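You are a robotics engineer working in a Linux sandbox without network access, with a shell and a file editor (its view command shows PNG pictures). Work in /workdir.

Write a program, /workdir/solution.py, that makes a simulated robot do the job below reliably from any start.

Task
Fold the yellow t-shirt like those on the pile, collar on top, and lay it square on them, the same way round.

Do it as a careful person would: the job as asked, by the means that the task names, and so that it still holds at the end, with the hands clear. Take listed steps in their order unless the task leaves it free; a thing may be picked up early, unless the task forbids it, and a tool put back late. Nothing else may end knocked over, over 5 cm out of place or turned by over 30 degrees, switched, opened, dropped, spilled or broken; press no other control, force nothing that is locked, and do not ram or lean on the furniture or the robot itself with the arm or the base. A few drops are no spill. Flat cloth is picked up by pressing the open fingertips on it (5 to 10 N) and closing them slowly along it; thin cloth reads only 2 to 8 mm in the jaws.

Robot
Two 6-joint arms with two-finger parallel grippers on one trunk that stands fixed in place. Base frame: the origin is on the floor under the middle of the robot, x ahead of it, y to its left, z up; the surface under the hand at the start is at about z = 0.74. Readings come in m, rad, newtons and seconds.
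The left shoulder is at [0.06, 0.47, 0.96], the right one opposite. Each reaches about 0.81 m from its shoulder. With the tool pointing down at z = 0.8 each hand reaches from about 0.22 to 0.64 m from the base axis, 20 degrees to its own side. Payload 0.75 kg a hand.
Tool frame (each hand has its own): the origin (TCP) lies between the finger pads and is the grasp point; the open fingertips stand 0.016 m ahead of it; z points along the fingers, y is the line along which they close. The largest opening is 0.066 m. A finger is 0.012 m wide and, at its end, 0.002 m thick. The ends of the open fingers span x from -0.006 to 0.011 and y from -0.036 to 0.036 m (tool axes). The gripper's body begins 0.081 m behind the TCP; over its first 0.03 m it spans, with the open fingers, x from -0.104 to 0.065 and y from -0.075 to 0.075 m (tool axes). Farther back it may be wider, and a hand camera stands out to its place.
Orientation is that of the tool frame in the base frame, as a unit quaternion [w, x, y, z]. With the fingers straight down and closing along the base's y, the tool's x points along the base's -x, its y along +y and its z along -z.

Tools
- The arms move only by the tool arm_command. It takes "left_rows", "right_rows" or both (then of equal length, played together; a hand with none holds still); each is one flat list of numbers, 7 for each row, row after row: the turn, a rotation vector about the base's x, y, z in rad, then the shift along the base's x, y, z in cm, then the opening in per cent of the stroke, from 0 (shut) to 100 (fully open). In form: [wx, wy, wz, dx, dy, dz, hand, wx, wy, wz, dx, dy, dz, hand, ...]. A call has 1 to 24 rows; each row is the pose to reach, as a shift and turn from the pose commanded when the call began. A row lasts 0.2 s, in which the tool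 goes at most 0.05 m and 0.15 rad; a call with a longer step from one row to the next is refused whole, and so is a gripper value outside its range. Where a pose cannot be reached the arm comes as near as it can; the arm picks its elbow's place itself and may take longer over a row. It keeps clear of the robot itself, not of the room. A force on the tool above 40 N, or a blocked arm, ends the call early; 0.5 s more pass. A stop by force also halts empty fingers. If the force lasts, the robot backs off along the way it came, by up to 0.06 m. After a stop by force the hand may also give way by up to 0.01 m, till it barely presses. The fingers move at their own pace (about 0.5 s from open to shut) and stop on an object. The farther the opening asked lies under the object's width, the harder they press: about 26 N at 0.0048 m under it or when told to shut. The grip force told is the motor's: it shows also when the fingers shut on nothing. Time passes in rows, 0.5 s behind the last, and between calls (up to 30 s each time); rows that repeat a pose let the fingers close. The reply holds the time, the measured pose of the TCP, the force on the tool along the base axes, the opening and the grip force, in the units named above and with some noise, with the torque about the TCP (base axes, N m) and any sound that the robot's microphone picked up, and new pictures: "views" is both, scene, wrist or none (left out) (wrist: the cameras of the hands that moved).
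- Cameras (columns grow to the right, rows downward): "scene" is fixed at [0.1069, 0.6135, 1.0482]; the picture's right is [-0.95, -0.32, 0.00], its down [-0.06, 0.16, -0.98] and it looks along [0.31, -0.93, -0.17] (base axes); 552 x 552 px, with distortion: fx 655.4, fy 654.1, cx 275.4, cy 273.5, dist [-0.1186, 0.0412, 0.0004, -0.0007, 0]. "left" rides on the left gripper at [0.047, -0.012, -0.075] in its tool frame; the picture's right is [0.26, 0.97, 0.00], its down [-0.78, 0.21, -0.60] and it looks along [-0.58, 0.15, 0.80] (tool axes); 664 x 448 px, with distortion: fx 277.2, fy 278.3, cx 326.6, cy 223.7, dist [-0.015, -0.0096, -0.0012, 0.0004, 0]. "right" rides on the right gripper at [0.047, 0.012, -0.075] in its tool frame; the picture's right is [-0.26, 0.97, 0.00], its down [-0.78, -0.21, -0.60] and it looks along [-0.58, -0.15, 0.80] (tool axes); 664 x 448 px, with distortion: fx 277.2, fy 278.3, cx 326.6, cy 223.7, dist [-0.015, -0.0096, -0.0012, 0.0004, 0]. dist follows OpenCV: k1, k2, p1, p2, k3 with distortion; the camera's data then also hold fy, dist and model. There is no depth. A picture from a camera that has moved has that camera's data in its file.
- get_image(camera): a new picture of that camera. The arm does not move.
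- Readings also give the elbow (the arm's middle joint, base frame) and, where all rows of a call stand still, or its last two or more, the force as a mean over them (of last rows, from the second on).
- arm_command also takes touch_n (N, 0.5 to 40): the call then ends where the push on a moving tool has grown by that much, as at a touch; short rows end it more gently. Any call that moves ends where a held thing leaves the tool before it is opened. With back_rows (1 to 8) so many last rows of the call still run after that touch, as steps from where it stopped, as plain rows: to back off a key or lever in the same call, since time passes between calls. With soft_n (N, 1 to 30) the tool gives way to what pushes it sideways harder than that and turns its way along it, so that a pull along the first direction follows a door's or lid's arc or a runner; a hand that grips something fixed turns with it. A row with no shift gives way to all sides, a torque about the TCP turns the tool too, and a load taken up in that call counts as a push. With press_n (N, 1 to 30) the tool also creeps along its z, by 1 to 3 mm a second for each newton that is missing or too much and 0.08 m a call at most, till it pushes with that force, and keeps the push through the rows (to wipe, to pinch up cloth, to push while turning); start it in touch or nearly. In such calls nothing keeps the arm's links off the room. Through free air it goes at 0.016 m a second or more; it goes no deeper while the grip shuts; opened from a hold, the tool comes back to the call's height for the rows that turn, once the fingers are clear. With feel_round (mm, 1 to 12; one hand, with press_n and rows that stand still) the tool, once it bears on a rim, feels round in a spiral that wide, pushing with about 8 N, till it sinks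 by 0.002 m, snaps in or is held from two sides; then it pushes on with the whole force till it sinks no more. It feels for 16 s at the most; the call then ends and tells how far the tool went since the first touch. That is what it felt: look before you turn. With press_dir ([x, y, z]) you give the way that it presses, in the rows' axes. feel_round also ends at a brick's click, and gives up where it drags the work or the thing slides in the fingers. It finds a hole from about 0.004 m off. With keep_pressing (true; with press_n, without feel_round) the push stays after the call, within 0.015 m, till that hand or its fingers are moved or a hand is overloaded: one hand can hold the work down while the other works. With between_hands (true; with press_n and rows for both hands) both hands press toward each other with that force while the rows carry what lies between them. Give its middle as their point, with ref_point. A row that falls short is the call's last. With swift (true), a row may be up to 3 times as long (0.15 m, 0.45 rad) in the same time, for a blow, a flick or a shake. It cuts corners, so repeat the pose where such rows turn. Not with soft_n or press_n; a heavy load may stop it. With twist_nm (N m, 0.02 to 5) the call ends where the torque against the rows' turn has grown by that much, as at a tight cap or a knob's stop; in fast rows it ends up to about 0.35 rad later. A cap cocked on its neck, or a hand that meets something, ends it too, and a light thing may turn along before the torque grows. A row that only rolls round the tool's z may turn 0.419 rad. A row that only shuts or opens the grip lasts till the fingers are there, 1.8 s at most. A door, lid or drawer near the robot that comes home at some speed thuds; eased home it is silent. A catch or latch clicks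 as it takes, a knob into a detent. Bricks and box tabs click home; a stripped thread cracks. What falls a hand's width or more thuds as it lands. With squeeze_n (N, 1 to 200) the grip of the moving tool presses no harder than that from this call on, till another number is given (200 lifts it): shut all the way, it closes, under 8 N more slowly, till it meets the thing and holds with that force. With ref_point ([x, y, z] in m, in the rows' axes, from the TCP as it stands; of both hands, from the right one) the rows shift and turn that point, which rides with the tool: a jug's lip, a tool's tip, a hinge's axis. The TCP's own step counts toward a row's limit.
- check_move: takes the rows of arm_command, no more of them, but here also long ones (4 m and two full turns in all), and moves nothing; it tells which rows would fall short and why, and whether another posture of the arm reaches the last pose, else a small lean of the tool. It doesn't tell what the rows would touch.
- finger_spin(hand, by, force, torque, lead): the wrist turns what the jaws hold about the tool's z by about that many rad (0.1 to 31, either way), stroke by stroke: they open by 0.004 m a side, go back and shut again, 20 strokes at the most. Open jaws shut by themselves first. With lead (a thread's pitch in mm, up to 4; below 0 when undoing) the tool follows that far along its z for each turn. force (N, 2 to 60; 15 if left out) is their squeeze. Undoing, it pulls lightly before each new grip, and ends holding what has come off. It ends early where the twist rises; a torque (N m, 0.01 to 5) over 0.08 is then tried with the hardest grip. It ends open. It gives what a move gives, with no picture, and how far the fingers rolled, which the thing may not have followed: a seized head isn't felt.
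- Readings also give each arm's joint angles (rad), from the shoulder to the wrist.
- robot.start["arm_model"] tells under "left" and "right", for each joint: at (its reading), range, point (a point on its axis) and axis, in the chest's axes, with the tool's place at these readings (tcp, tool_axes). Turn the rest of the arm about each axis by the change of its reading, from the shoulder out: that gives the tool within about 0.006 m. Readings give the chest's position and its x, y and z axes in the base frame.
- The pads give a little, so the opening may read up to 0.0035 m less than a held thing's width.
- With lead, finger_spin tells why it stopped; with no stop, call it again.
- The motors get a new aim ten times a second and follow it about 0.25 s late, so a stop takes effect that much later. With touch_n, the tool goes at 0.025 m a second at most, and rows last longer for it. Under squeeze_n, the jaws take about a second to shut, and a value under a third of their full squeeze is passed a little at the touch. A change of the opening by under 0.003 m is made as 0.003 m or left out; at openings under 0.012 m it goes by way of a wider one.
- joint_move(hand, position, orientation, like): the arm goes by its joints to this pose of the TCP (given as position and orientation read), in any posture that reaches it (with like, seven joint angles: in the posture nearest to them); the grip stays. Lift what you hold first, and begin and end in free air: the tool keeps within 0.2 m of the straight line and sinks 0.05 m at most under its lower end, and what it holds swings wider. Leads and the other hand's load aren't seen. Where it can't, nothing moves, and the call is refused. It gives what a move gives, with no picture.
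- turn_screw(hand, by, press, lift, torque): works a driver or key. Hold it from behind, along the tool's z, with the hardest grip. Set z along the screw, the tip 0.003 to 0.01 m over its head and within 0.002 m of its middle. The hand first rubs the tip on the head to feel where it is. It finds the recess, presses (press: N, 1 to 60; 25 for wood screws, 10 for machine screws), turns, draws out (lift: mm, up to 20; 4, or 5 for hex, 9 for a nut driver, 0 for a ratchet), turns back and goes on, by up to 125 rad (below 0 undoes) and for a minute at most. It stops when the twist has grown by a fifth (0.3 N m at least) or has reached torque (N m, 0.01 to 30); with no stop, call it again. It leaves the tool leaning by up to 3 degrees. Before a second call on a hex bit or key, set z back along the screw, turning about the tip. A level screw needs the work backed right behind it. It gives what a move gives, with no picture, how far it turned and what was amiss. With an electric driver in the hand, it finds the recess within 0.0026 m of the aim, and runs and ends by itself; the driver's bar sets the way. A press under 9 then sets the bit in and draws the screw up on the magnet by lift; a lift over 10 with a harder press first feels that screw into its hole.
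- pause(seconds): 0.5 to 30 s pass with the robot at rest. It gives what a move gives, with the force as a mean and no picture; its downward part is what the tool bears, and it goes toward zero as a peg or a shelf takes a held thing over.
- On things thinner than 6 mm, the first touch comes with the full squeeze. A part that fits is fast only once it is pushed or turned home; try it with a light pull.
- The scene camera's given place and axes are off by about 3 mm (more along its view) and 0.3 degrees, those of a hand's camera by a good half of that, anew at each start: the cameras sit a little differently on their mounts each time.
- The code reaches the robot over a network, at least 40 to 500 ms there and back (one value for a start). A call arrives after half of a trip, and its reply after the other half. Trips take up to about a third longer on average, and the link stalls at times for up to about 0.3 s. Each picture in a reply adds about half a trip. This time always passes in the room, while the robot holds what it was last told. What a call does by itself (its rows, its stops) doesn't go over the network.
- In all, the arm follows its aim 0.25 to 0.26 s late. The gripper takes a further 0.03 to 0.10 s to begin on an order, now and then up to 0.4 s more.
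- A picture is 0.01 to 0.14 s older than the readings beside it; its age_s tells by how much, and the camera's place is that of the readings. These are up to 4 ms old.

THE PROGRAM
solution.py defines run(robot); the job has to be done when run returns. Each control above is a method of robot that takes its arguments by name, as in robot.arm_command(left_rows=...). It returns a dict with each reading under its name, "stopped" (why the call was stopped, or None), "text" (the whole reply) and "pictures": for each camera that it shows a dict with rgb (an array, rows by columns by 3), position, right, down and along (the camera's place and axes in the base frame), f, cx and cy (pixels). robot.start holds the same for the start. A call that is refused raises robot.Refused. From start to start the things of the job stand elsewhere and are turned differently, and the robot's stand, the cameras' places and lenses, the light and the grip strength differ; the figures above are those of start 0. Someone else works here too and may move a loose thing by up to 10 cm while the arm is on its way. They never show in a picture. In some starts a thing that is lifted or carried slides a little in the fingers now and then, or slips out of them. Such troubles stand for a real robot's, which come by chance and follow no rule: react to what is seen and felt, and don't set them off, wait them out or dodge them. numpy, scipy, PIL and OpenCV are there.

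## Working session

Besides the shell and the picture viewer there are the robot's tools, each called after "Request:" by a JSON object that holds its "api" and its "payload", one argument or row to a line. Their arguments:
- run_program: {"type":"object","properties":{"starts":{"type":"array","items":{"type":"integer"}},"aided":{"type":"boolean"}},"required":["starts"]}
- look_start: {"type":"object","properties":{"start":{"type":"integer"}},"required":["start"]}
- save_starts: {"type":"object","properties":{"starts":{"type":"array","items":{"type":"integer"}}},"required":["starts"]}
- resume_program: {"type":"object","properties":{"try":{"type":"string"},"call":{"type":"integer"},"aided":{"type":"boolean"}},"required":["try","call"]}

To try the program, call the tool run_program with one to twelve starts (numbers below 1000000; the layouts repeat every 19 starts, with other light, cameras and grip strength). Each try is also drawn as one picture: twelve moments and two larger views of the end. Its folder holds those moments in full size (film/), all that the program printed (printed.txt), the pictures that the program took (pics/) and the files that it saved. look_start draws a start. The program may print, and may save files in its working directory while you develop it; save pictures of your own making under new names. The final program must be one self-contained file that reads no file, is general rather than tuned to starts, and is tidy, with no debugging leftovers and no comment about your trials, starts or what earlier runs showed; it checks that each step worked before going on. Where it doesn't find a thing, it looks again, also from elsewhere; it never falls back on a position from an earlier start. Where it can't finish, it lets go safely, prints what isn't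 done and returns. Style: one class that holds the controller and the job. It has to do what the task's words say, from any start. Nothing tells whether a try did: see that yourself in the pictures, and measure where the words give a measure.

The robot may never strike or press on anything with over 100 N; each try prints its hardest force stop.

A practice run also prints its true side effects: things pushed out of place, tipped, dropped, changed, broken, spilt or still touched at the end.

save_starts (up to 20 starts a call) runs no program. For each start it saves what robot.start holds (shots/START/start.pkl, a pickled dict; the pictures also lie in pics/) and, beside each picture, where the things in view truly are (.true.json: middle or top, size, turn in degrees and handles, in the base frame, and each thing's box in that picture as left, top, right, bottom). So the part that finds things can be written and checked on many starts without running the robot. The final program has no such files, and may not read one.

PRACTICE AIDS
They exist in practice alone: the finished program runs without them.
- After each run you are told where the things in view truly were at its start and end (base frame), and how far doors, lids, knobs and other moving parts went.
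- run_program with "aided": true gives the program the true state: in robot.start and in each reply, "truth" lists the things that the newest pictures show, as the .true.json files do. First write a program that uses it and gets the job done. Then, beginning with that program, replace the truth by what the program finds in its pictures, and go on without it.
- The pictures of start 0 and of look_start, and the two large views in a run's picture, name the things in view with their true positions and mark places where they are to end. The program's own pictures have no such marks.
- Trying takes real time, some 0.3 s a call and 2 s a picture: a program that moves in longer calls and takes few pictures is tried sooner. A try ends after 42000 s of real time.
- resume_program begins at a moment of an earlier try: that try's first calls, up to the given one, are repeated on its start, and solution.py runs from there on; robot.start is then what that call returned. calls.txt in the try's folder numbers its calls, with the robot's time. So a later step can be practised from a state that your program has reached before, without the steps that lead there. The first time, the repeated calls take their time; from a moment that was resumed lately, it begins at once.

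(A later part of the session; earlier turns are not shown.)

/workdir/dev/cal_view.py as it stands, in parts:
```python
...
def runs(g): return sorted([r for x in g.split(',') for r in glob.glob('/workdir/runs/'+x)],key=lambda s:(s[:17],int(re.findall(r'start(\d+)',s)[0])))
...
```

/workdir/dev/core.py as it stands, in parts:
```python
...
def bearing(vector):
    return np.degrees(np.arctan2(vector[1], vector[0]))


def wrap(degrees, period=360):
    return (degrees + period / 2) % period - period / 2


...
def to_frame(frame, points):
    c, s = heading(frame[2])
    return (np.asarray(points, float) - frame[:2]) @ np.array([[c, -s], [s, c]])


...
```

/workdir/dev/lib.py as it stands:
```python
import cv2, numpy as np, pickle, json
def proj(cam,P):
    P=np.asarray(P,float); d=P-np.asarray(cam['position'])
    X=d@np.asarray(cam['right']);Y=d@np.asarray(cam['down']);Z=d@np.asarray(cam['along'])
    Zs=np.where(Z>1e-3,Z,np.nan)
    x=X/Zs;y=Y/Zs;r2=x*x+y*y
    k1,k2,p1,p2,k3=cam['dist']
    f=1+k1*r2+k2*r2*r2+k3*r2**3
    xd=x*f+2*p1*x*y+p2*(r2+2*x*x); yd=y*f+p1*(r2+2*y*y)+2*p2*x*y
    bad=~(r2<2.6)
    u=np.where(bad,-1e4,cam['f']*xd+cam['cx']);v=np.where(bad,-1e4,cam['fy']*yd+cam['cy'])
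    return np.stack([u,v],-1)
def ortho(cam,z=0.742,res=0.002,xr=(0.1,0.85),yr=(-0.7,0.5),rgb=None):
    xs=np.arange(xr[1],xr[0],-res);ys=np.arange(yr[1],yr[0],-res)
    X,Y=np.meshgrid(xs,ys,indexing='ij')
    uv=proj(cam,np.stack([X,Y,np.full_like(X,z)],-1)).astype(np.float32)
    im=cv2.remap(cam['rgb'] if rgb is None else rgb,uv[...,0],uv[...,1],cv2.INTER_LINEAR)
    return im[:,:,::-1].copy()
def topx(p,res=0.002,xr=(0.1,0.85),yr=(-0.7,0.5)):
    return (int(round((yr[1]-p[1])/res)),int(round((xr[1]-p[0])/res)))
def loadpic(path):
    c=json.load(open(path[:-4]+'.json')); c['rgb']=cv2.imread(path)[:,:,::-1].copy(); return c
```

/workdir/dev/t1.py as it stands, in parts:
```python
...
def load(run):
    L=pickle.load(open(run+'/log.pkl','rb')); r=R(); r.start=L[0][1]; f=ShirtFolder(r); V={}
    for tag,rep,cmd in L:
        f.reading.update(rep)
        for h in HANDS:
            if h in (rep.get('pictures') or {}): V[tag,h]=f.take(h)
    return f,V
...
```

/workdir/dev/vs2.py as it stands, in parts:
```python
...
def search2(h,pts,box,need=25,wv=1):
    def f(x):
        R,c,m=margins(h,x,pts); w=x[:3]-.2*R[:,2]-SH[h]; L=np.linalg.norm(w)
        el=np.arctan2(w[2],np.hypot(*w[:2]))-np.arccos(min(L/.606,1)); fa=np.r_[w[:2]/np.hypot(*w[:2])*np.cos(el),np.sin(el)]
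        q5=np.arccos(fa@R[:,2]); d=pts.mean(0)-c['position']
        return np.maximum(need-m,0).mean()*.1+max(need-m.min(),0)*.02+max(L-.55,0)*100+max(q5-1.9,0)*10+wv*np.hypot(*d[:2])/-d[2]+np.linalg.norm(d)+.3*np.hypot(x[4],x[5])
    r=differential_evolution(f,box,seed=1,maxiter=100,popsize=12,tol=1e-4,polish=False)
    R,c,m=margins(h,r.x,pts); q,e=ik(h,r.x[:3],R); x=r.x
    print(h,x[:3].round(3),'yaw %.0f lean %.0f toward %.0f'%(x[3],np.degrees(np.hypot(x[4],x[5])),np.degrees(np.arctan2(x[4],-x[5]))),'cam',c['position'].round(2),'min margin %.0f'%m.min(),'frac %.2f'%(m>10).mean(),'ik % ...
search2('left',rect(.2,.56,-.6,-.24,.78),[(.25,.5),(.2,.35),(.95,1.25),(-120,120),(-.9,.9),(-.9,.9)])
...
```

Request:
{"api": "run_program", "payload": {
  "starts": [0,1,4,5,6,7,9,12,13,14,15,16],
  "aided": true
}}

```text
start 0: the program ran to its end; ended at 196 s after 77 calls; force stops 0; side effects: none; picture: runs/019_start0/film.png
truly, at the start (base frame, m): yellow t-shirt middle [0.428, -0.022, 0.742], its own corners (two of the hem, then the upper outer ends) [[0.197, -0.189, 0.742], [0.197, 0.144, 0.742], [0.543, 0.23, 0.743], [0.543, -0.274, 0.743]], the middle of its top edge [0.631, -0.022, 0.742], 100% lying open; folded yellow t-shirt middle [0.365, -0.436, 0.771], turned -89.0 degrees; folded yellow t-shirt middle [0.376, -0.443, 0.75], turned -91.0 degrees
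truly, at the end (base frame, m): yellow t-shirt middle [0.35, -0.437, 0.796], its own corners (two of the hem, then the upper outer ends) [[0.433, -0.388, 0.789], [0.434, -0.454, 0.806], [0.361, -0.514, 0.789], [0.358, -0.455, 0.792]], the middle of its top edge [0.456, -0.437, 0.792], 27% lying open
The shirt lies folded on the pile.

start 1: the program ran to its end; ended at 192 s after 77 calls; force stops 0; side effects: none; picture: runs/019_start1/film.png
truly, at the start (base frame, m): yellow t-shirt middle [0.428, -0.022, 0.742], its own corners (two of the hem, then the upper outer ends) [[0.197, -0.189, 0.742], [0.197, 0.144, 0.742], [0.543, 0.23, 0.743], [0.543, -0.274, 0.743]], the middle of its top edge [0.631, -0.022, 0.742], 100% lying open; folded yellow t-shirt middle [0.428, -0.442, 0.771], turned -65.0 degrees; folded yellow t-shirt middle [0.44, -0.446, 0.75], turned -68.0 degrees
truly, at the end (base frame, m): yellow t-shirt middle [0.414, -0.448, 0.796], its own corners (two of the hem, then the upper outer ends) [[0.472, -0.378, 0.798], [0.497, -0.439, 0.801], [0.454, -0.54, 0.793], [0.387, -0.432, 0.787]], the middle of its top edge [0.51, -0.395, 0.783], 28% lying open
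The shirt lies folded on the pile.

start 4: the program ran to its end; ended at 190 s after 77 calls; force stops 0; side effects: none; picture: runs/019_start4/film.png
truly, at the start (base frame, m): yellow t-shirt middle [0.428, -0.022, 0.742], its own corners (two of the hem, then the upper outer ends) [[0.197, -0.189, 0.742], [0.197, 0.144, 0.742], [0.543, 0.23, 0.743], [0.543, -0.274, 0.743]], the middle of its top edge [0.631, -0.022, 0.742], 100% lying open; folded yellow t-shirt middle [0.354, -0.459, 0.771], turned -87.0 degrees; folded yellow t-shirt middle [0.366, -0.465, 0.75], turned -90.0 degrees
truly, at the end (base frame, m): yellow t-shirt middle [0.341, -0.43, 0.787], its own corners (two of the hem, then the upper outer ends) [[0.346, -0.277, 0.756], [0.41, -0.338, 0.783], [0.332, -0.553, 0.769], [0.33, -0.348, 0.758]], the middle of its top edge [0.443, -0.473, 0.783], 34% lying open
The shirt lies folded on the pile.

start 5: the program ran to its end; ended at 197 s after 78 calls; force stops 0; side effects: none; picture: runs/019_start5/film.png
truly, at the start (base frame, m): yellow t-shirt middle [0.428, -0.022, 0.742], its own corners (two of the hem, then the upper outer ends) [[0.197, -0.189, 0.742], [0.197, 0.144, 0.742], [0.543, 0.23, 0.743], [0.543, -0.274, 0.743]], the middle of its top edge [0.631, -0.022, 0.742], 100% lying open; folded yellow t-shirt middle [0.359, -0.391, 0.771], turned -101.0 degrees; folded yellow t-shirt middle [0.367, -0.404, 0.75], turned -104.0 degrees
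truly, at the end (base frame, m): yellow t-shirt middle [0.346, -0.395, 0.794], its own corners (two of the hem, then the upper outer ends) [[0.439, -0.362, 0.793], [0.424, -0.446, 0.795], [0.32, -0.489, 0.798], [0.357, -0.393, 0.787]], the middle of its top edge [0.452, -0.412, 0.783], 28% lying open
The shirt lies folded on the pile.

start 6: the program ran to its end; ended at 185 s after 77 calls; force stops 0; side effects: none; picture: runs/019_start6/film.png
truly, at the start (base frame, m): yellow t-shirt middle [0.428, -0.022, 0.742], its own corners (two of the hem, then the upper outer ends) [[0.197, -0.189, 0.742], [0.197, 0.144, 0.742], [0.543, 0.23, 0.743], [0.543, -0.274, 0.743]], the middle of its top edge [0.631, -0.022, 0.742], 100% lying open; folded yellow t-shirt middle [0.411, -0.396, 0.771], turned -87.0 degrees; folded yellow t-shirt middle [0.423, -0.402, 0.75], turned -90.0 degrees
truly, at the end (base frame, m): yellow t-shirt middle [0.395, -0.402, 0.797], its own corners (two of the hem, then the upper outer ends) [[0.494, -0.336, 0.791], [0.488, -0.431, 0.784], [0.383, -0.459, 0.79], [0.359, -0.367, 0.792]], the middle of its top edge [0.498, -0.392, 0.793], 26% lying open
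The shirt lies folded on the pile.

start 7: the program ran to its end; ended at 161 s after 80 calls; force stops 0; side effects: none; picture: runs/019_start7/film.png
truly, at the start (base frame, m): yellow t-shirt middle [0.428, -0.022, 0.742], its own corners (two of the hem, then the upper outer ends) [[0.197, -0.189, 0.742], [0.197, 0.144, 0.742], [0.543, 0.23, 0.743], [0.543, -0.274, 0.743]], the middle of its top edge [0.631, -0.022, 0.742], 100% lying open; folded yellow t-shirt middle [0.338, -0.36, 0.771], turned -90.0 degrees; folded yellow t-shirt middle [0.349, -0.369, 0.75], turned -93.0 degrees
truly, at the end (base frame, m): yellow t-shirt middle [0.327, -0.361, 0.794], its own corners (two of the hem, then the upper outer ends) [[0.415, -0.337, 0.792], [0.414, -0.418, 0.79], [0.33, -0.393, 0.792], [0.352, -0.382, 0.786]], the middle of its top edge [0.438, -0.364, 0.783], 28% lying open
The shirt lies folded on the pile.

start 9: the program ran to its end; ended at 175 s after 86 calls; force stops 0; side effects: none; picture: runs/019_start9/film.png
truly, at the start (base frame, m): yellow t-shirt middle [0.428, -0.022, 0.742], its own corners (two of the hem, then the upper outer ends) [[0.197, -0.189, 0.742], [0.197, 0.144, 0.742], [0.543, 0.23, 0.743], [0.543, -0.274, 0.743]], the middle of its top edge [0.631, -0.022, 0.742], 100% lying open; folded yellow t-shirt middle [0.42, -0.429, 0.771], turned -78.0 degrees; folded yellow t-shirt middle [0.433, -0.428, 0.75], turned -81.0 degrees
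truly, at the end (base frame, m): yellow t-shirt middle [0.41, -0.434, 0.793], its own corners (two of the hem, then the upper outer ends) [[0.482, -0.364, 0.791], [0.503, -0.443, 0.796], [0.465, -0.452, 0.791], [0.412, -0.44, 0.798]], the middle of its top edge [0.516, -0.414, 0.783], 29% lying open
The shirt lies folded on the pile.

start 12: the program ran to its end; ended at 190 s after 78 calls; force stops 0; side effects: none; picture: runs/019_start12/film.png
truly, at the start (base frame, m): yellow t-shirt middle [0.428, -0.022, 0.742], its own corners (two of the hem, then the upper outer ends) [[0.197, -0.189, 0.742], [0.197, 0.144, 0.742], [0.543, 0.23, 0.743], [0.543, -0.274, 0.743]], the middle of its top edge [0.631, -0.022, 0.742], 100% lying open; folded yellow t-shirt middle [0.408, -0.432, 0.771], turned -93.0 degrees; folded yellow t-shirt middle [0.418, -0.443, 0.75], turned -95.0 degrees
truly, at the end (base frame, m): yellow t-shirt middle [0.392, -0.438, 0.795], its own corners (two of the hem, then the upper outer ends) [[0.483, -0.388, 0.791], [0.474, -0.469, 0.803], [0.381, -0.524, 0.807], [0.413, -0.437, 0.787]], the middle of its top edge [0.494, -0.447, 0.787], 27% lying open
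The shirt lies folded on the pile.

start 13: the program ran to its end; ended at 176 s after 77 calls; force stops 0; side effects: none; picture: runs/019_start13/film.png
truly, at the start (base frame, m): yellow t-shirt middle [0.428, -0.022, 0.742], its own corners (two of the hem, then the upper outer ends) [[0.197, -0.189, 0.742], [0.197, 0.144, 0.742], [0.543, 0.23, 0.743], [0.543, -0.274, 0.743]], the middle of its top edge [0.631, -0.022, 0.742], 100% lying open; folded yellow t-shirt middle [0.34, -0.441, 0.771], turned -66.0 degrees; folded yellow t-shirt middle [0.352, -0.445, 0.75], turned -68.0 degrees
truly, at the end (base frame, m): yellow t-shirt middle [0.328, -0.452, 0.796], its own corners (two of the hem, then the upper outer ends) [[0.392, -0.359, 0.792], [0.43, -0.442, 0.793], [0.361, -0.542, 0.796], [0.278, -0.422, 0.791]], the middle of its top edge [0.423, -0.409, 0.783], 27% lying open
The shirt lies folded on the pile.

start 14: the program ran to its end; ended at 202 s after 89 calls; force stops 0; side effects: none; picture: runs/019_start14/film.png
truly, at the start (base frame, m): yellow t-shirt middle [0.428, -0.022, 0.742], its own corners (two of the hem, then the upper outer ends) [[0.197, -0.189, 0.742], [0.197, 0.144, 0.742], [0.543, 0.23, 0.743], [0.543, -0.274, 0.743]], the middle of its top edge [0.631, -0.022, 0.742], 100% lying open; folded yellow t-shirt middle [0.382, -0.425, 0.771], turned -73.0 degrees; folded yellow t-shirt middle [0.395, -0.425, 0.75], turned -75.0 degrees
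truly, at the end (base frame, m): yellow t-shirt middle [0.369, -0.425, 0.786], its own corners (two of the hem, then the upper outer ends) [[0.327, -0.284, 0.755], [0.372, -0.299, 0.76], [0.422, -0.443, 0.791], [0.301, -0.335, 0.757]], the middle of its top edge [0.492, -0.437, 0.783], 35% lying open
Not done, because the shirt has come apart on the pile: squaring it on the pile.

start 15: the program ran to its end; ended at 169 s after 81 calls; force stops 0; side effects: none; picture: runs/019_start15/film.png
truly, at the start (base frame, m): yellow t-shirt middle [0.428, -0.022, 0.742], its own corners (two of the hem, then the upper outer ends) [[0.197, -0.189, 0.742], [0.197, 0.144, 0.742], [0.543, 0.23, 0.743], [0.543, -0.274, 0.743]], the middle of its top edge [0.631, -0.022, 0.742], 100% lying open; folded yellow t-shirt middle [0.374, -0.437, 0.771], turned -92.0 degrees; folded yellow t-shirt middle [0.384, -0.447, 0.75], turned -94.0 degrees
truly, at the end (base frame, m): yellow t-shirt middle [0.363, -0.443, 0.795], its own corners (two of the hem, then the upper outer ends) [[0.444, -0.392, 0.791], [0.441, -0.466, 0.807], [0.394, -0.448, 0.787], [0.398, -0.438, 0.8]], the middle of its top edge [0.454, -0.439, 0.783], 28% lying open
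The shirt lies folded on the pile.

start 16: the program ran to its end; ended at 277 s after 129 calls; force stops 0; side effects: none; picture: runs/019_start16/film.png
truly, at the start (base frame, m): yellow t-shirt middle [0.428, -0.022, 0.742], its own corners (two of the hem, then the upper outer ends) [[0.197, -0.189, 0.742], [0.197, 0.144, 0.742], [0.543, 0.23, 0.743], [0.543, -0.274, 0.743]], the middle of its top edge [0.631, -0.022, 0.742], 100% lying open; folded yellow t-shirt middle [0.402, -0.404, 0.771], turned -93.0 degrees; folded yellow t-shirt middle [0.412, -0.415, 0.75], turned -95.0 degrees
truly, at the end (base frame, m): yellow t-shirt middle [0.387, -0.392, 0.795], its own corners (two of the hem, then the upper outer ends) [[0.493, -0.302, 0.791], [0.479, -0.447, 0.8], [0.357, -0.41, 0.787], [0.414, -0.339, 0.797]], the middle of its top edge [0.482, -0.4, 0.809], 28% lying open
Looking again: the fingers get no hold of the cloth.
Looking again: the fingers get no hold of the cloth.
The shirt lies folded on the pile.
```

```bash
cd /workdir; ls runs | cut -c1-3 | uniq -c | tail -6; for k in 0 1 4 5 6 7 9 12 13 14 15 16; do echo "== $k"; grep -v "^pinch1\|^slid\|^lay\|^hung\|^laid" runs/019_start$k/notes.txt | cut -c1-150; done
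```

```text
     10 012
     12 013
     12 014
     12 015
     12 016
     12 019
== 0
cal t=11 [0.741,0.196,-0.023,-0.092] pile [0.364,-0.437,1.595,0.219,0.18,0.035]
side1 t=57 [0.28,-0.013,1.138] [0.249,0.242,0.247,0.327,0.257] None
pinch2 t=70 [0.0044,0.0033]
side2 t=81 [0.28,-0.013,1.138] [0.176,0.166,0.172,0.166,0.177] None
back t=96 [0.424,-0.007,-0.426,0.42,0.17] None
pinch3 t=110 [0.003,0.0044]
packet t=125 [0.39,0.002,177.979,0.211,0.201] None
spun t=148 [0.359,-0.167,0.685,0.208,0.191] [0.364,-0.437,1.555] None
pinch4 t=161 [0.0074]
sq1 t=178 [-0.006,0.0,4.0] 0.004
sq2 t=194 [-0.006,0.0,3.0] 0.004
end t=194 
== 1
cal t=11 [0.742,0.193,-0.023,-0.094] pile [0.427,-0.446,25.433,0.221,0.183,0.035]
side1 t=55 [0.278,-0.02,1.698] [0.258,0.251,0.249,0.329,0.268] None
pinch2 t=68 [0.0042,0.0029]
side2 t=79 [0.278,-0.02,1.698] [0.182,0.178,0.177,0.172,0.181] None
back t=93 [0.418,-0.011,-0.117,0.426,0.177] None
pinch3 t=107 [0.0036,0.0031]
packet t=122 [0.386,-0.02,181.072,0.215,0.202] None
spun t=144 [0.323,-0.2,27.209,0.216,0.19] [0.427,-0.446,25.223] None
pinch4 t=157 [0.0086]
sq1 t=174 [-0.004,-0.006,-1.0] 0.006
sq2 t=190 [-0.004,-0.006,-2.0] 0.007
end t=190 
== 4
cal t=11 [0.741,0.198,-0.019,-0.218] pile [0.355,-0.457,2.869,0.22,0.18,0.035]
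side1 t=56 [0.277,-0.018,2.057] [0.25,0.249,0.248,0.328,0.263] None
pinch2 t=69 [0.0052,0.0043]
side2 t=80 [0.277,-0.018,2.057] [0.181,0.181,0.178,0.175,0.18] None
back t=94 [0.42,-0.009,1.496,0.424,0.179] None
pinch3 t=107 [0.0029,0.0032]
packet t=122 [0.389,-0.007,183.042,0.213,0.2] None
spun t=144 [0.349,-0.192,5.024,0.214,0.196] [0.355,-0.458,2.873] None
pinch4 t=156 [0.0064]
sq1 t=172 [-0.004,0.08,-25.0] 0.012
sq2 t=188 [-0.004,0.064,-25.0] 0.014
end t=188 
== 5
cal t=11 [0.741,0.199,-0.022,0.003] pile [0.363,-0.392,-11.261,0.221,0.181,0.032]
side1 t=57 [0.278,-0.018,1.981] [0.252,0.248,0.245,0.327,0.258] None
pinch2 t=70 [0.005,0.003]
side2 t=81 [0.278,-0.018,1.981] [0.177,0.176,0.175,0.176,0.18] None
back t=96 [0.425,-0.009,0.927,0.422,0.175] None
pinch3 t=110 [0.0037,0.0043]
packet t=125 [0.396,-0.012,181.993,0.211,0.202] None
spun t=150 [0.416,-0.127,-4.739,0.211,0.196] [0.362,-0.392,-11.362] None
pinch4 t=162 [0.008]
sq1 t=180 [-0.002,-0.002,5.0] 0.004
sq2 t=195 [-0.002,-0.002,5.0] 0.004
end t=195 
== 6
cal t=11 [0.741,0.194,-0.022,-0.008] pile [0.409,-0.398,3.069,0.217,0.181,0.038]
side1 t=54 [0.277,-0.021,1.941] [0.252,0.248,0.244,0.326,0.258] None
pinch2 t=66 [0.0038,0.0029]
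side2 t=77 [0.277,-0.021,1.941] [0.176,0.178,0.177,0.175,0.175] None
back t=91 [0.418,-0.01,0.946,0.427,0.176] None
pinch3 t=104 [0.0041,0.0023]
packet t=118 [0.406,-0.0,182.145,0.212,0.202] None
spun t=140 [0.4,-0.125,2.294,0.212,0.19] [0.409,-0.398,3.008] None
pinch4 t=152 [0.0081]
sq1 t=168 [-0.004,0.006,9.0] 0.005
sq2 t=183 [-0.002,0.006,9.0] 0.005
end t=183 
== 7
cal t=10 [0.741,0.193,-0.024,-0.146] pile [0.334,-0.364,-0.791,0.221,0.183,0.035]
side1 t=49 [0.275,-0.027,2.736] [0.252,0.252,0.249,0.33,0.267] None
pinch2 t=59 [0.0046,0.0024]
side2 t=69 [0.275,-0.027,2.736] [0.181,0.179,0.177,0.176,0.179] None
back t=81 [0.418,-0.009,0.735,0.427,0.179] None
pinch3 t=94 [0.0018,0.0038]
packet t=106 [0.393,-0.026,180.422,0.218,0.199] None
spun t=127 [0.342,-0.102,0.961,0.217,0.201] [0.335,-0.364,-0.623] None
pinch4 t=136 [0.0059]
sq1 t=148 [0.0,-0.002,1.0] 0.004
sq2 t=161 [0.0,-0.002,1.0] 0.004
end t=161 
== 9
cal t=10 [0.742,0.198,-0.022,0.098] pile [0.424,-0.43,12.278,0.219,0.181,0.035]
side1 t=49 [0.274,-0.02,1.809] [0.247,0.244,0.243,0.326,0.26] None
pinch2 t=60 [0.0034,0.0034]
side2 t=70 [0.274,-0.02,1.809] [0.174,0.172,0.169,0.172,0.176] None
back t=82 [0.42,-0.008,-0.051,0.425,0.174] None
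pinch3 t=95 [0.0019,0.0]
pinch4 t=104 [0.0022]
packet t=116 [0.407,0.017,183.385,0.211,0.203] None
spun t=136 [0.37,-0.165,12.226,0.212,0.193] [0.423,-0.43,12.321] None
pinch5 t=147 [0.0071]
sq1 t=160 [0.0,-0.004,4.0] 0.005
sq2 t=174 [0.0,-0.004,4.0] 0.004
end t=174 
== 12
cal t=11 [0.741,0.195,-0.022,-0.215] pile [0.403,-0.434,-2.306,0.219,0.18,0.035]
side1 t=55 [0.276,-0.018,1.64] [0.255,0.253,0.251,0.333,0.269] None
pinch2 t=68 [0.0052,0.0031]
side2 t=79 [0.276,-0.018,1.64] [0.179,0.178,0.176,0.176,0.181] None
back t=94 [0.424,-0.009,0.952,0.424,0.178] None
pinch3 t=107 [0.0031,0.0042]
packet t=122 [0.395,-0.004,183.78,0.215,0.198] None
spun t=146 [0.412,-0.169,2.966,0.214,0.191] [0.403,-0.434,-2.331] None
pinch4 t=158 [0.0073]
sq1 t=174 [-0.004,0.0,6.0] 0.004
sq2 t=189 [-0.004,0.0,6.0] 0.004
end t=189 
== 13
cal t=10 [0.741,0.196,-0.023,-0.02] pile [0.341,-0.446,24.598,0.224,0.184,0.032]
side1 t=51 [0.274,-0.024,2.664] [0.261,0.253,0.25,0.328,0.263] None
pinch2 t=63 [0.0036,0.0034]
side2 t=73 [0.274,-0.024,2.664] [0.186,0.18,0.178,0.177,0.177] None
back t=87 [0.421,-0.01,0.93,0.424,0.178] None
pinch3 t=98 [0.005,0.0022]
packet t=112 [0.4,-0.011,182.372,0.21,0.198] None
spun t=133 [0.315,-0.178,28.194,0.213,0.191] [0.341,-0.446,24.595] None
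pinch4 t=145 [0.0076]
sq1 t=160 [-0.002,0.002,9.0] 0.004
sq2 t=175 [-0.004,0.0,9.0] 0.003
end t=175 
== 14
cal t=11 [0.74,0.199,-0.023,0.159] pile [0.386,-0.427,17.76,0.222,0.184,0.032]
side1 t=54 [0.273,-0.02,1.648] [0.249,0.249,0.247,0.326,0.269] None
pinch2 t=67 [0.0056,0.0028]
side2 t=78 [0.273,-0.02,1.648] [0.184,0.181,0.176,0.176,0.174] None
back t=92 [0.431,-0.004,2.856,0.42,0.177] None
pinch3 t=108 [0.002,0.0]
pinch4 t=116 [0.002]
packet t=131 [0.422,0.007,182.794,0.209,0.203] None
spun t=153 [0.311,-0.169,21.269,0.21,0.19] [0.386,-0.427,17.874] None
pinch5 t=165 [0.0056]
sq1 t=182 [-0.002,0.094,-25.0] 0.008
sq2 t=197 [-0.008,0.044,-25.0] 0.022
withdraw t=197 run Trouble('the shirt has come apart on the pile')
end t=201 
== 15
cal t=10 [0.741,0.199,-0.025,0.053] pile [0.379,-0.441,-1.488,0.222,0.181,0.035]
side1 t=50 [0.274,-0.024,0.125] [0.251,0.252,0.252,0.331,0.277] None
pinch2 t=61 [0.0048,0.0029]
side2 t=71 [0.274,-0.024,0.125] [0.178,0.178,0.179,0.183,0.187] None
back t=84 [0.421,-0.014,-1.871,0.426,0.18] None
pinch3 t=98 [0.0029,0.0048]
packet t=111 [0.402,-0.011,179.04,0.224,0.207] None
spun t=131 [0.385,-0.169,4.629,0.216,0.202] [0.379,-0.441,-1.489] None
pinch4 t=142 [0.0073]
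sq1 t=155 [-0.01,-0.012,7.0] 0.005
sq2 t=168 [-0.01,-0.012,7.0] 0.005
end t=168 
== 16
cal t=11 [0.742,0.197,-0.023,-0.512] pile [0.398,-0.408,-2.748,0.215,0.179,0.038]
side1 t=53 [0.278,-0.022,2.451] [0.251,0.251,0.248,0.326,0.26] None
pinch2 t=65 [0.0039,0.0036]
side2 t=76 [0.278,-0.022,2.451] [0.176,0.172,0.168,0.164,0.169] None
back t=90 [0.424,-0.01,-0.524,0.422,0.169] None
pinch3 t=106 [0.0,0.0]
pinch4 t=113 [0.0,0.0]
pinch5 t=121 [0.0,0.001]
withdraw t=122 achieve Trouble('the fingers get no hold of the cloth')
back2 t=135 [0.445,-0.015,0.328,0.422,0.173] the strip won't slide into the hands' reach
packet t=135 [0.445,-0.015,0.328,0.422,0.173] the shoulders won't fold down
back3 t=148 [0.425,-0.012,-0.209,0.422,0.172] None
pinch6 t=161 [0.0039,0.0018]
packet2 t=175 [0.408,-0.007,178.224,0.208,0.207] None
spun t=198 [0.405,-0.131,5.712,0.208,0.197] [0.399,-0.408,-2.922] None
pinch7 t=209 [0.0049]
pinch8 t=217 [0.0036]
pinch9 t=224 [0.0039]
withdraw2 t=226 achieve Trouble('the fingers get no hold of the cloth')
spun2 t=234 [0.403,-0.113,7.055,0.205,0.179] [0.399,-0.409,-2.964] the packet won't turn the pile's way round
sq1 t=261 [0.002,0.034,3.0] 0.004
sq2 t=276 [0.004,0.026,2.0] 0.004
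end t=276 
```

```bash
cd /workdir; cat dev/cal_view.py; cat dev/t9.py
```

```text
"""calibrated top views: cal_view.py runglob H tag:cam:x0,x1,y0,y1[:height] ... [/n]"""
import sys,pickle,glob,re; sys.path.insert(0,'/workdir/dev')
from core import *
from lib import proj
class R: pass
def restore(L,i):
    r=R(); r.start=L[0][1]; f=ShirtFolder(r); tag,rep,st=L[i]; f.reading.update(rep)
    for k in('errors','table','frame','shape'):
        if k in st: setattr(f,k,st[k])
    return f
def runs(g): return sorted([r for x in g.split(',') for r in glob.glob('/workdir/runs/'+x)],key=lambda s:(s[:17],int(re.findall(r'start(\d+)',s)[0])))
def picture(L,i,cam):
    """the newest picture of cam at or before entry i, with the entry that took it"""
    for j in range(i,-1,-1):
        if cam in (L[j][1].get('pictures') or {}) and (cam=='scene' or L[j][0] in('call','start')): return j
if __name__=='__main__':
    H=int(sys.argv[2]); specs=[a for a in sys.argv[3:] if not a.startswith('/')]; per=int(([a[1:] for a in sys.argv[3:] if a.startswith('/')] or [1])[0]); rows=[]
    for r in runs(sys.argv[1]):
        L=pickle.load(open(r+'/log.pkl','rb')); row=[]
        for sp in specs:
            a=sp.split(':'); idx=[i for i,x in enumerate(L) if x[0]==a[0]]; cam=a[1]; box=a[2] if len(a)>2 else ''
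            if box=='pile': p=L[idx[-1] if idx else -1][2]['pile']['frame']; box=f"{p[0]-.17},{p[0]+.17},{p[1]-.15},{p[1]+.15}"
            if box and box[0]!='p': x0,x1,y0,y1=map(float,box.split(',')); W=int(H*(y1-y0)/(x1-x0))
            elif box: l,t,rr,b=map(int,box[1:].split(',')); W=int(H*(rr-l)/(b-t))
            else: W=H if cam=='scene' else int(H*1.48)
            im=np.zeros((H,W,3),np.uint8)
            if idx:
                j=picture(L,idx[-1],cam); c=dict(L[j][1]['pictures'][cam]); im=c['rgb']
                if box and box[0]!='p':
                    f=restore(L,j); f.errors=L[idx[-1]][2]['errors']
                    if cam!='scene': pos,ax=f.camera(f.take(cam)); c.update(position=pos,right=ax[0],down=ax[1],along=ax[2])
                    X,Y=np.meshgrid(np.linspace(x1,x0,2*H),np.linspace(y1,y0,2*W),indexing='ij')
                    uv=proj(c,np.stack([X,Y,np.full_like(X,.74+(float(a[3]) if len(a)>3 else .008))],-1)).astype(np.float32); im=cv2.remap(im,uv[...,0],uv[...,1],cv2.INTER_CUBIC)
                elif box: im=im[t:b,l:rr]
                elif cam!='scene': im=im[::-1,::-1]
                im=cv2.resize(np.ascontiguousarray(im[...,::-1]),(W,H),interpolation=cv2.INTER_AREA if im.shape[0]>H else cv2.INTER_CUBIC)
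                im=np.clip(im*min(2.2,235/max(np.percentile(im[...,2],97),1)),0,255).astype(np.uint8)
            cv2.putText(im,r.split('start')[1]+' '+a[0],(3,12),0,0.42,(255,255,255),1); row.append(im)
        rows.append(np.hstack(row))
    while len(rows)%per: rows.append(np.zeros_like(rows[0]))
    cv2.imwrite('/workdir/dev/s.png',np.vstack([np.hstack(rows[i:i+per]) for i in range(0,len(rows),per)]))
import sys,pickle; sys.path.insert(0,'/workdir/dev')
from cal_view import *
rows=[]; tags=sys.argv[2].split(',')
for r in runs(sys.argv[1]):
    L=pickle.load(open(r+'/log.pkl','rb')); row=[]
    for tag in tags:
        idx=[i for i,x in enumerate(L) if x[0]==tag]
        if not idx: row.append(np.zeros((210,240,3),np.uint8)); continue
        i=idx[0]; j=picture(L,i,'right'); g=restore(L,j); pile=SimpleNamespace(**L[i][2]['pile']); W=g.take('right'); c=dict(g.reading['pictures']['right']); pos,ax=g.camera(W); c.update(position=pos,right=ax[0],down=ax[1],along=ax[2])
        U,Vv=np.meshgrid(np.linspace(.14,-.14,420),np.linspace(.15,-.17,480),indexing='ij'); XY=to_table(pile.frame,np.stack([U,Vv],-1))
        uv=proj(c,np.dstack([XY,np.full_like(U,g.table+.039)])).astype(np.float32); im=cv2.remap(c['rgb'],uv[...,0],uv[...,1],cv2.INTER_CUBIC)[...,::-1].copy()
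        im=cv2.resize(np.clip(im*min(2.2,235/np.percentile(im[...,2],97)),0,255).astype(np.uint8),(240,210),interpolation=cv2.INTER_AREA)
        px=lambda p:np.c_[(.15-p[:,1])*750,(.14-p[:,0])*750].round().astype(np.int32)
        cv2.polylines(im,[px(np.array([[1,1],[1,-1],[-1,-1],[-1,1]])*[.111,.09])],True,(255,80,0),1)
        cv2.putText(im,r.split('start')[1]+' '+tag,(3,12),0,.42,(255,255,255)); row.append(im)
    rows.append(np.hstack(row))
cv2.imwrite('dev/s.png',np.vstack(rows))
```

```bash
cd /workdir; export OMP_NUM_THREADS=1; python3 - <<'E'
import pickle,numpy as np
for k in [0,1,4,5,6,7,9,12,13,14,15,16]:
    L=pickle.load(open(f'runs/019_start{k}/log.pkl','rb'))
    out=[]
    for tag,rep,st in L:
        if tag in('start','spun','lay1','lay2','lay3','sq1','sq2','end'):
            tr=(rep.get('scene_truth') or [])+(rep.get('truth') or [])
            f=[t for t in tr if 'folded' in t.get('name','')]
            if k==0 and tag=='start': print(f[:1])
            f=sorted(f,key=lambda t:-t['middle'][2])
            if f: out.append(f"{tag}:{np.round(f[0]['middle'],3).tolist()},{f[0].get('turn',f[0].get('turned'))}".replace(' ',''))
    print(k,' '.join(out))
E
python3 dev/cal_view.py '019_*' 300 sq1:right:pile:.055 /4
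```

```text
[{'name': 'folded yellow t-shirt', 'centre': [0.365, -0.436, 0.771], 'size': [0.189, 0.229, 0.021], 'yaw': -89.0, 'tilt': 0, 'foot_top_z': [0.761, 0.782]}]Traceback (most recent call last):
  File "<stdin>", line 10, in <module>
  File "<stdin>", line 10, in <lambda>
KeyError: 'middle'
```

View /workdir/dev/s.png

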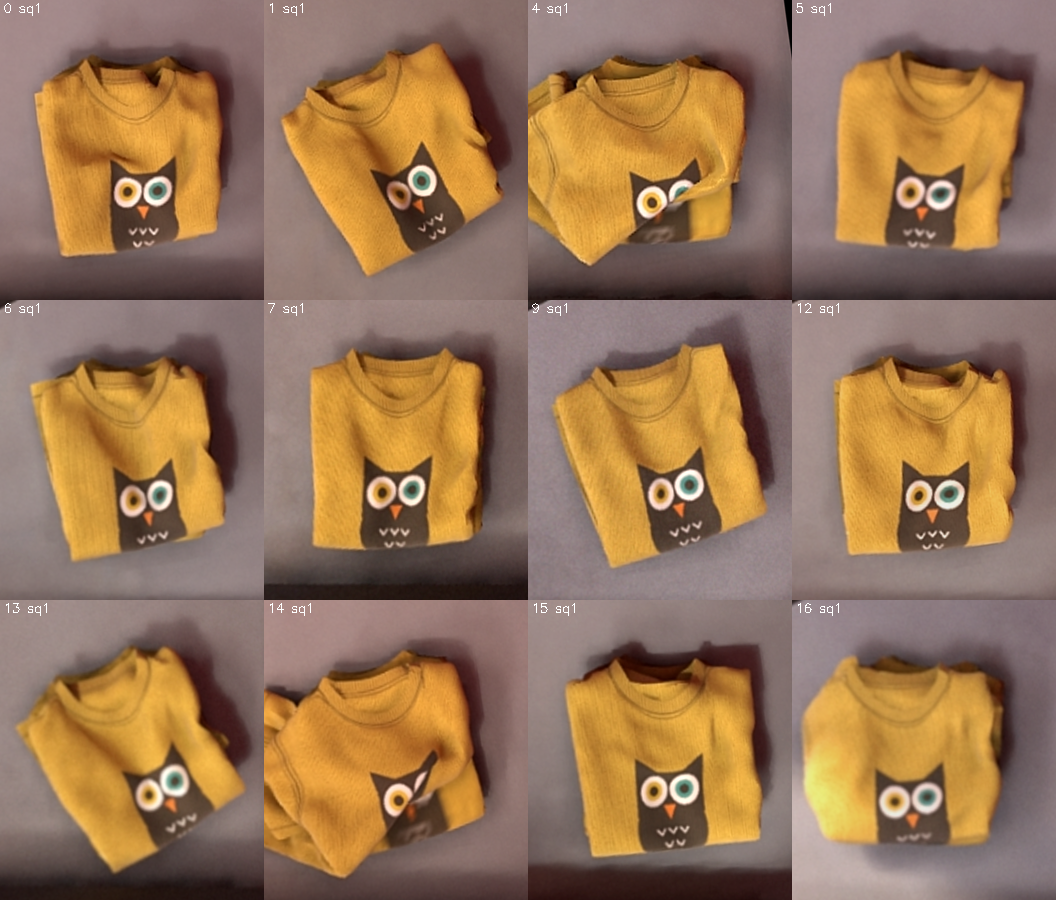

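```bash
cd /workdir; export OMP_NUM_THREADS=1; python3 - <<'E'
import pickle,numpy as np
for k in [0,1,4,5,6,7,9,12,13,14,15,16]:
    L=pickle.load(open(f'runs/019_start{k}/log.pkl','rb'))
    out=[]
    for tag,rep,st in L:
        if tag in('start','spun','lay1','lay2','lay3','sq1','sq2','end'):
            tr=(rep.get('scene_truth') or [])+(rep.get('truth') or [])
            f=[t for t in tr if 'folded' in t.get('name','')]
            f=sorted(f,key=lambda t:-t['centre'][2])
            if f: out.append(f"{tag}:{np.round(f[0]['centre'],3).tolist()},{f[0]['yaw']}".replace(' ',''))
            if k==7 and tag=='end': print(tr)
    print(k,' '.join(out))
E
python3 dev/cal_view.py '019_start1,019_start4,019_start5,019_start6,019_start9,019_start12' 190 spun:scene lay1:scene lay2:scene lay3:scene sq1:scene end:scene
```

```text
0 start:[0.365,-0.436,0.771],-89.0 lay1:[0.365,-0.436,0.771],-89.0 lay2:[0.365,-0.436,0.771],-89.0 lay3:[0.365,-0.436,0.771],-89.0
1 start:[0.428,-0.442,0.771],-65.0 lay1:[0.428,-0.442,0.771],-65.0 lay2:[0.428,-0.443,0.771],-65.0 lay3:[0.428,-0.443,0.771],-65.0
4 start:[0.354,-0.459,0.771],-87.0 lay1:[0.354,-0.459,0.771],-87.0 lay2:[0.354,-0.459,0.771],-87.0 lay3:[0.354,-0.459,0.771],-87.0
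5 start:[0.359,-0.391,0.771],-101.0 lay1:[0.359,-0.391,0.771],-101.0 lay2:[0.359,-0.391,0.771],-101.0 lay3:[0.359,-0.391,0.771],-101.0
6 start:[0.411,-0.396,0.771],-87.0 lay1:[0.411,-0.396,0.771],-87.0 lay2:[0.411,-0.396,0.771],-87.0 lay3:[0.411,-0.396,0.771],-87.0
[{'name': 'yellow t-shirt', 'centre': [0.327, -0.361, 0.794], 'corners': [[0.429, -0.266, 0.798], [0.228, -0.267, 0.79], [0.243, -0.45, 0.791], [0.428, -0.455, 0.802]], 'top_z': 0.825, 'own_corners': [[0.415, -0.337, 0.792], [0.414, -0.418, 0.79], [0.33, -0.393, 0.792], [0.352, -0.382, 0.786]], 'lies_open': 0.28, 'neck': [0.438, -0.364, 0.783]}, {'name': 'yellow t-shirt', 'centre': [0.327, -0.361, 0.794], 'corners': [[0.429, -0.266, 0.798], [0.228, -0.267, 0.79], [0.243, -0.45, 0.791], [0.428, -0.455, 0.802]], 'top_z': 0.825, 'own_corners': [[0.415, -0.337, 0.792], [0.414, -0.418, 0.79], [0.33, -0.393, 0.792], [0.352, -0.382, 0.786]], 'lies_open': 0.28, 'neck': [0.438, -0.364, 0.783]}]
7 start:[0.338,-0.36,0.771],-90.0 lay1:[0.338,-0.36,0.771],-90.0 lay2:[0.34,-0.372,0.771],-87.0 lay3:[0.34,-0.372,0.771],-87.0
9 start:[0.42,-0.429,0.771],-78.0 lay1:[0.42,-0.429,0.771],-78.0 lay2:[0.42,-0.429,0.771],-78.0 lay3:[0.42,-0.429,0.771],-78.0
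12 start:[0.408,-0.432,0.771],-93.0 lay1:[0.408,-0.432,0.771],-93.0 lay2:[0.408,-0.432,0.771],-93.0 lay3:[0.408,-0.432,0.771],-93.0
13 start:[0.34,-0.441,0.771],-66.0 lay1:[0.34,-0.441,0.771],-66.0 lay2:[0.34,-0.441,0.771],-66.0 lay3:[0.34,-0.441,0.771],-66.0
14 start:[0.382,-0.425,0.771],-73.0 lay1:[0.382,-0.425,0.771],-73.0 lay2:[0.382,-0.425,0.771],-73.0 lay3:[0.382,-0.425,0.771],-73.0
15 start:[0.374,-0.437,0.771],-92.0 lay1:[0.374,-0.437,0.771],-92.0 lay2:[0.374,-0.437,0.771],-92.0 lay3:[0.374,-0.437,0.771],-92.0
16 start:[0.402,-0.404,0.771],-93.0 lay1:[0.402,-0.404,0.771],-93.0 lay2:[0.402,-0.404,0.771],-93.0 lay3:[0.402,-0.404,0.771],-93.0
```

View /workdir/runs/019_start7/film.png

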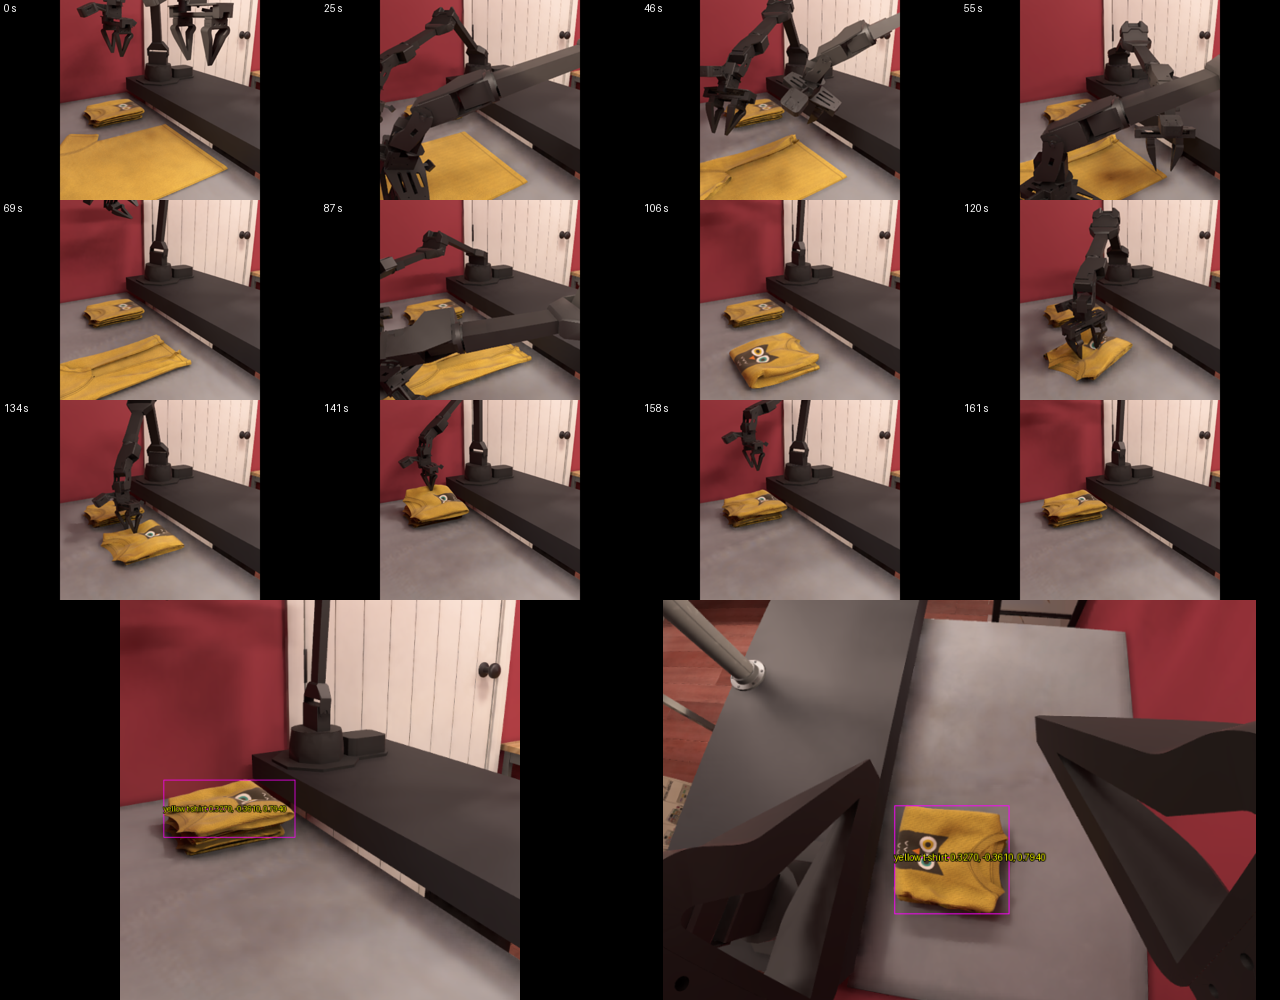

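```bash
cd /workdir; export OMP_NUM_THREADS=1; cat > dev/score.py <<'E'
"""true end state in the pile's frame (aided runs)"""
import sys,pickle; sys.path.insert(0,'/workdir/dev')
from cal_view import *
for r in runs(sys.argv[1]):
    L=pickle.load(open(r+'/log.pkl','rb')); pile=None
    for tag,rep,st in L:
        tr=(rep.get('scene_truth') or [])+(rep.get('truth') or [])
        f=sorted([t for t in tr if 'folded' in t['name']],key=lambda t:-t['centre'][2])
        if f and f[0]['centre'][2]>.76: pile=np.r_[f[0]['centre'][:2],f[0]['yaw']+90]
        if tag in sys.argv[2].split(','):
            s=[t for t in tr if t['name']=='yellow t-shirt']
            if not s: continue
            s=s[0]; c=to_frame(pile,np.array(s['corners'])[:,:2]); c=c[np.argsort(np.arctan2(c[:,1],c[:,0]))]
            ang=np.mean([wrap(bearing(c[1]-c[0])),wrap(bearing(c[2]-c[3])),wrap(bearing(c[2]-c[1])-90),wrap(bearing(c[3]-c[0])-90)])
            mm=lambda a:str(np.round(np.array(a)*1000).astype(int).tolist()).replace(' ','')
            print(r.split('/')[-1],tag,'ctr',mm(to_frame(pile,s['centre'][:2])),'corners',mm(c),'yaw %.0f'%ang,'neck',mm(to_frame(pile,s['neck'][:2])),'top',s['top_z'],'z',s['centre'][2])
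E
python3 dev/score.py '019_*' sq1,end;  python3 dev/cal_view.py '019_start1,019_start4,019_start5,019_start6,019_start9,019_start12' 190 spun:scene lay1:scene lay2:scene lay3:scene sq1:scene end:scene
```

```text
019_start0 sq1 ctr [-15,-1] corners [[-91,-92],[89,-92],[67,111],[-118,81]] yaw 6 neck [91,-3] top 0.823 z 0.796
019_start0 end ctr [-15,-1] corners [[-91,-92],[90,-92],[67,111],[-118,81]] yaw 6 neck [91,-3] top 0.822 z 0.796
019_start1 sq1 ctr [-15,0] corners [[-99,-86],[87,-95],[86,101],[-116,88]] yaw 2 neck [96,7] top 0.827 z 0.797
019_start1 end ctr [-15,1] corners [[-98,-85],[88,-94],[86,103],[-117,89]] yaw 2 neck [95,9] top 0.827 z 0.796
019_start4 sq1 ctr [-12,57] corners [[-39,-91],[87,-78],[-18,238],[-129,84]] yaw 26 neck [84,23] top 0.822 z 0.781
019_start4 end ctr [-11,30] corners [[-40,-99],[86,-116],[44,173],[-47,217]] yaw -6 neck [88,-19] top 0.829 z 0.787
019_start5 sq1 ctr [-12,-6] corners [[-87,-103],[97,-94],[78,101],[-120,78]] yaw 6 neck [95,-3] top 0.828 z 0.794
019_start5 end ctr [-12,-6] corners [[-88,-104],[97,-94],[78,100],[-119,78]] yaw 6 neck [95,-3] top 0.827 z 0.794
019_start6 sq1 ctr [-17,-4] corners [[-88,-102],[89,-66],[80,113],[-122,72]] yaw 9 neck [87,0] top 0.832 z 0.797
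019_start6 end ctr [-16,-5] corners [[-88,-102],[89,-67],[80,113],[-118,70]] yaw 9 neck [87,-1] top 0.832 z 0.797
019_start7 sq1 ctr [-12,11] corners [[-101,-73],[84,-89],[94,101],[-106,111]] yaw -2 neck [99,3] top 0.825 z 0.794
019_start7 end ctr [-12,12] corners [[-101,-73],[84,-87],[94,101],[-106,111]] yaw -2 neck [98,3] top 0.825 z 0.794
019_start9 sq1 ctr [-10,-3] corners [[-95,-108],[95,-91],[76,109],[-120,81]] yaw 6 neck [96,-4] top 0.821 z 0.794
019_start9 end ctr [-11,-3] corners [[-96,-106],[94,-90],[76,109],[-120,81]] yaw 6 neck [97,-5] top 0.822 z 0.793
019_start12 sq1 ctr [-16,-7] corners [[-98,-100],[93,-82],[74,105],[-123,77]] yaw 7 neck [87,-10] top 0.827 z 0.796
019_start12 end ctr [-16,-7] corners [[-91,-106],[93,-82],[74,105],[-123,77]] yaw 8 neck [87,-10] top 0.827 z 0.795
019_start13 sq1 ctr [-15,-4] corners [[-91,-104],[88,-86],[78,108],[-121,72]] yaw 7 neck [91,-4] top 0.824 z 0.796
019_start13 end ctr [-15,-5] corners [[-92,-104],[88,-84],[77,107],[-120,72]] yaw 7 neck [89,-5] top 0.824 z 0.796
019_start14 sq1 ctr [-13,64] corners [[-46,-68],[76,-93],[121,132],[-26,246]] yaw -16 neck [88,-1] top 0.824 z 0.781
019_start14 end ctr [-14,32] corners [[-36,-109],[78,-116],[96,126],[-38,220]] yaw -11 neck [93,-29] top 0.829 z 0.786
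019_start15 sq1 ctr [-12,-8] corners [[-94,-114],[95,-98],[73,107],[-124,71]] yaw 8 neck [80,0] top 0.822 z 0.796
019_start15 end ctr [-11,-6] corners [[-94,-113],[96,-97],[73,108],[-123,70]] yaw 8 neck [80,1] top 0.818 z 0.795
019_start16 sq1 ctr [-15,19] corners [[-92,-80],[86,-62],[88,109],[-104,106]] yaw 2 neck [83,31] top 0.827 z 0.795
019_start16 end ctr [-16,11] corners [[-98,-82],[87,-71],[83,117],[-107,94]] yaw 4 neck [80,8] top 0.823 z 0.795
```

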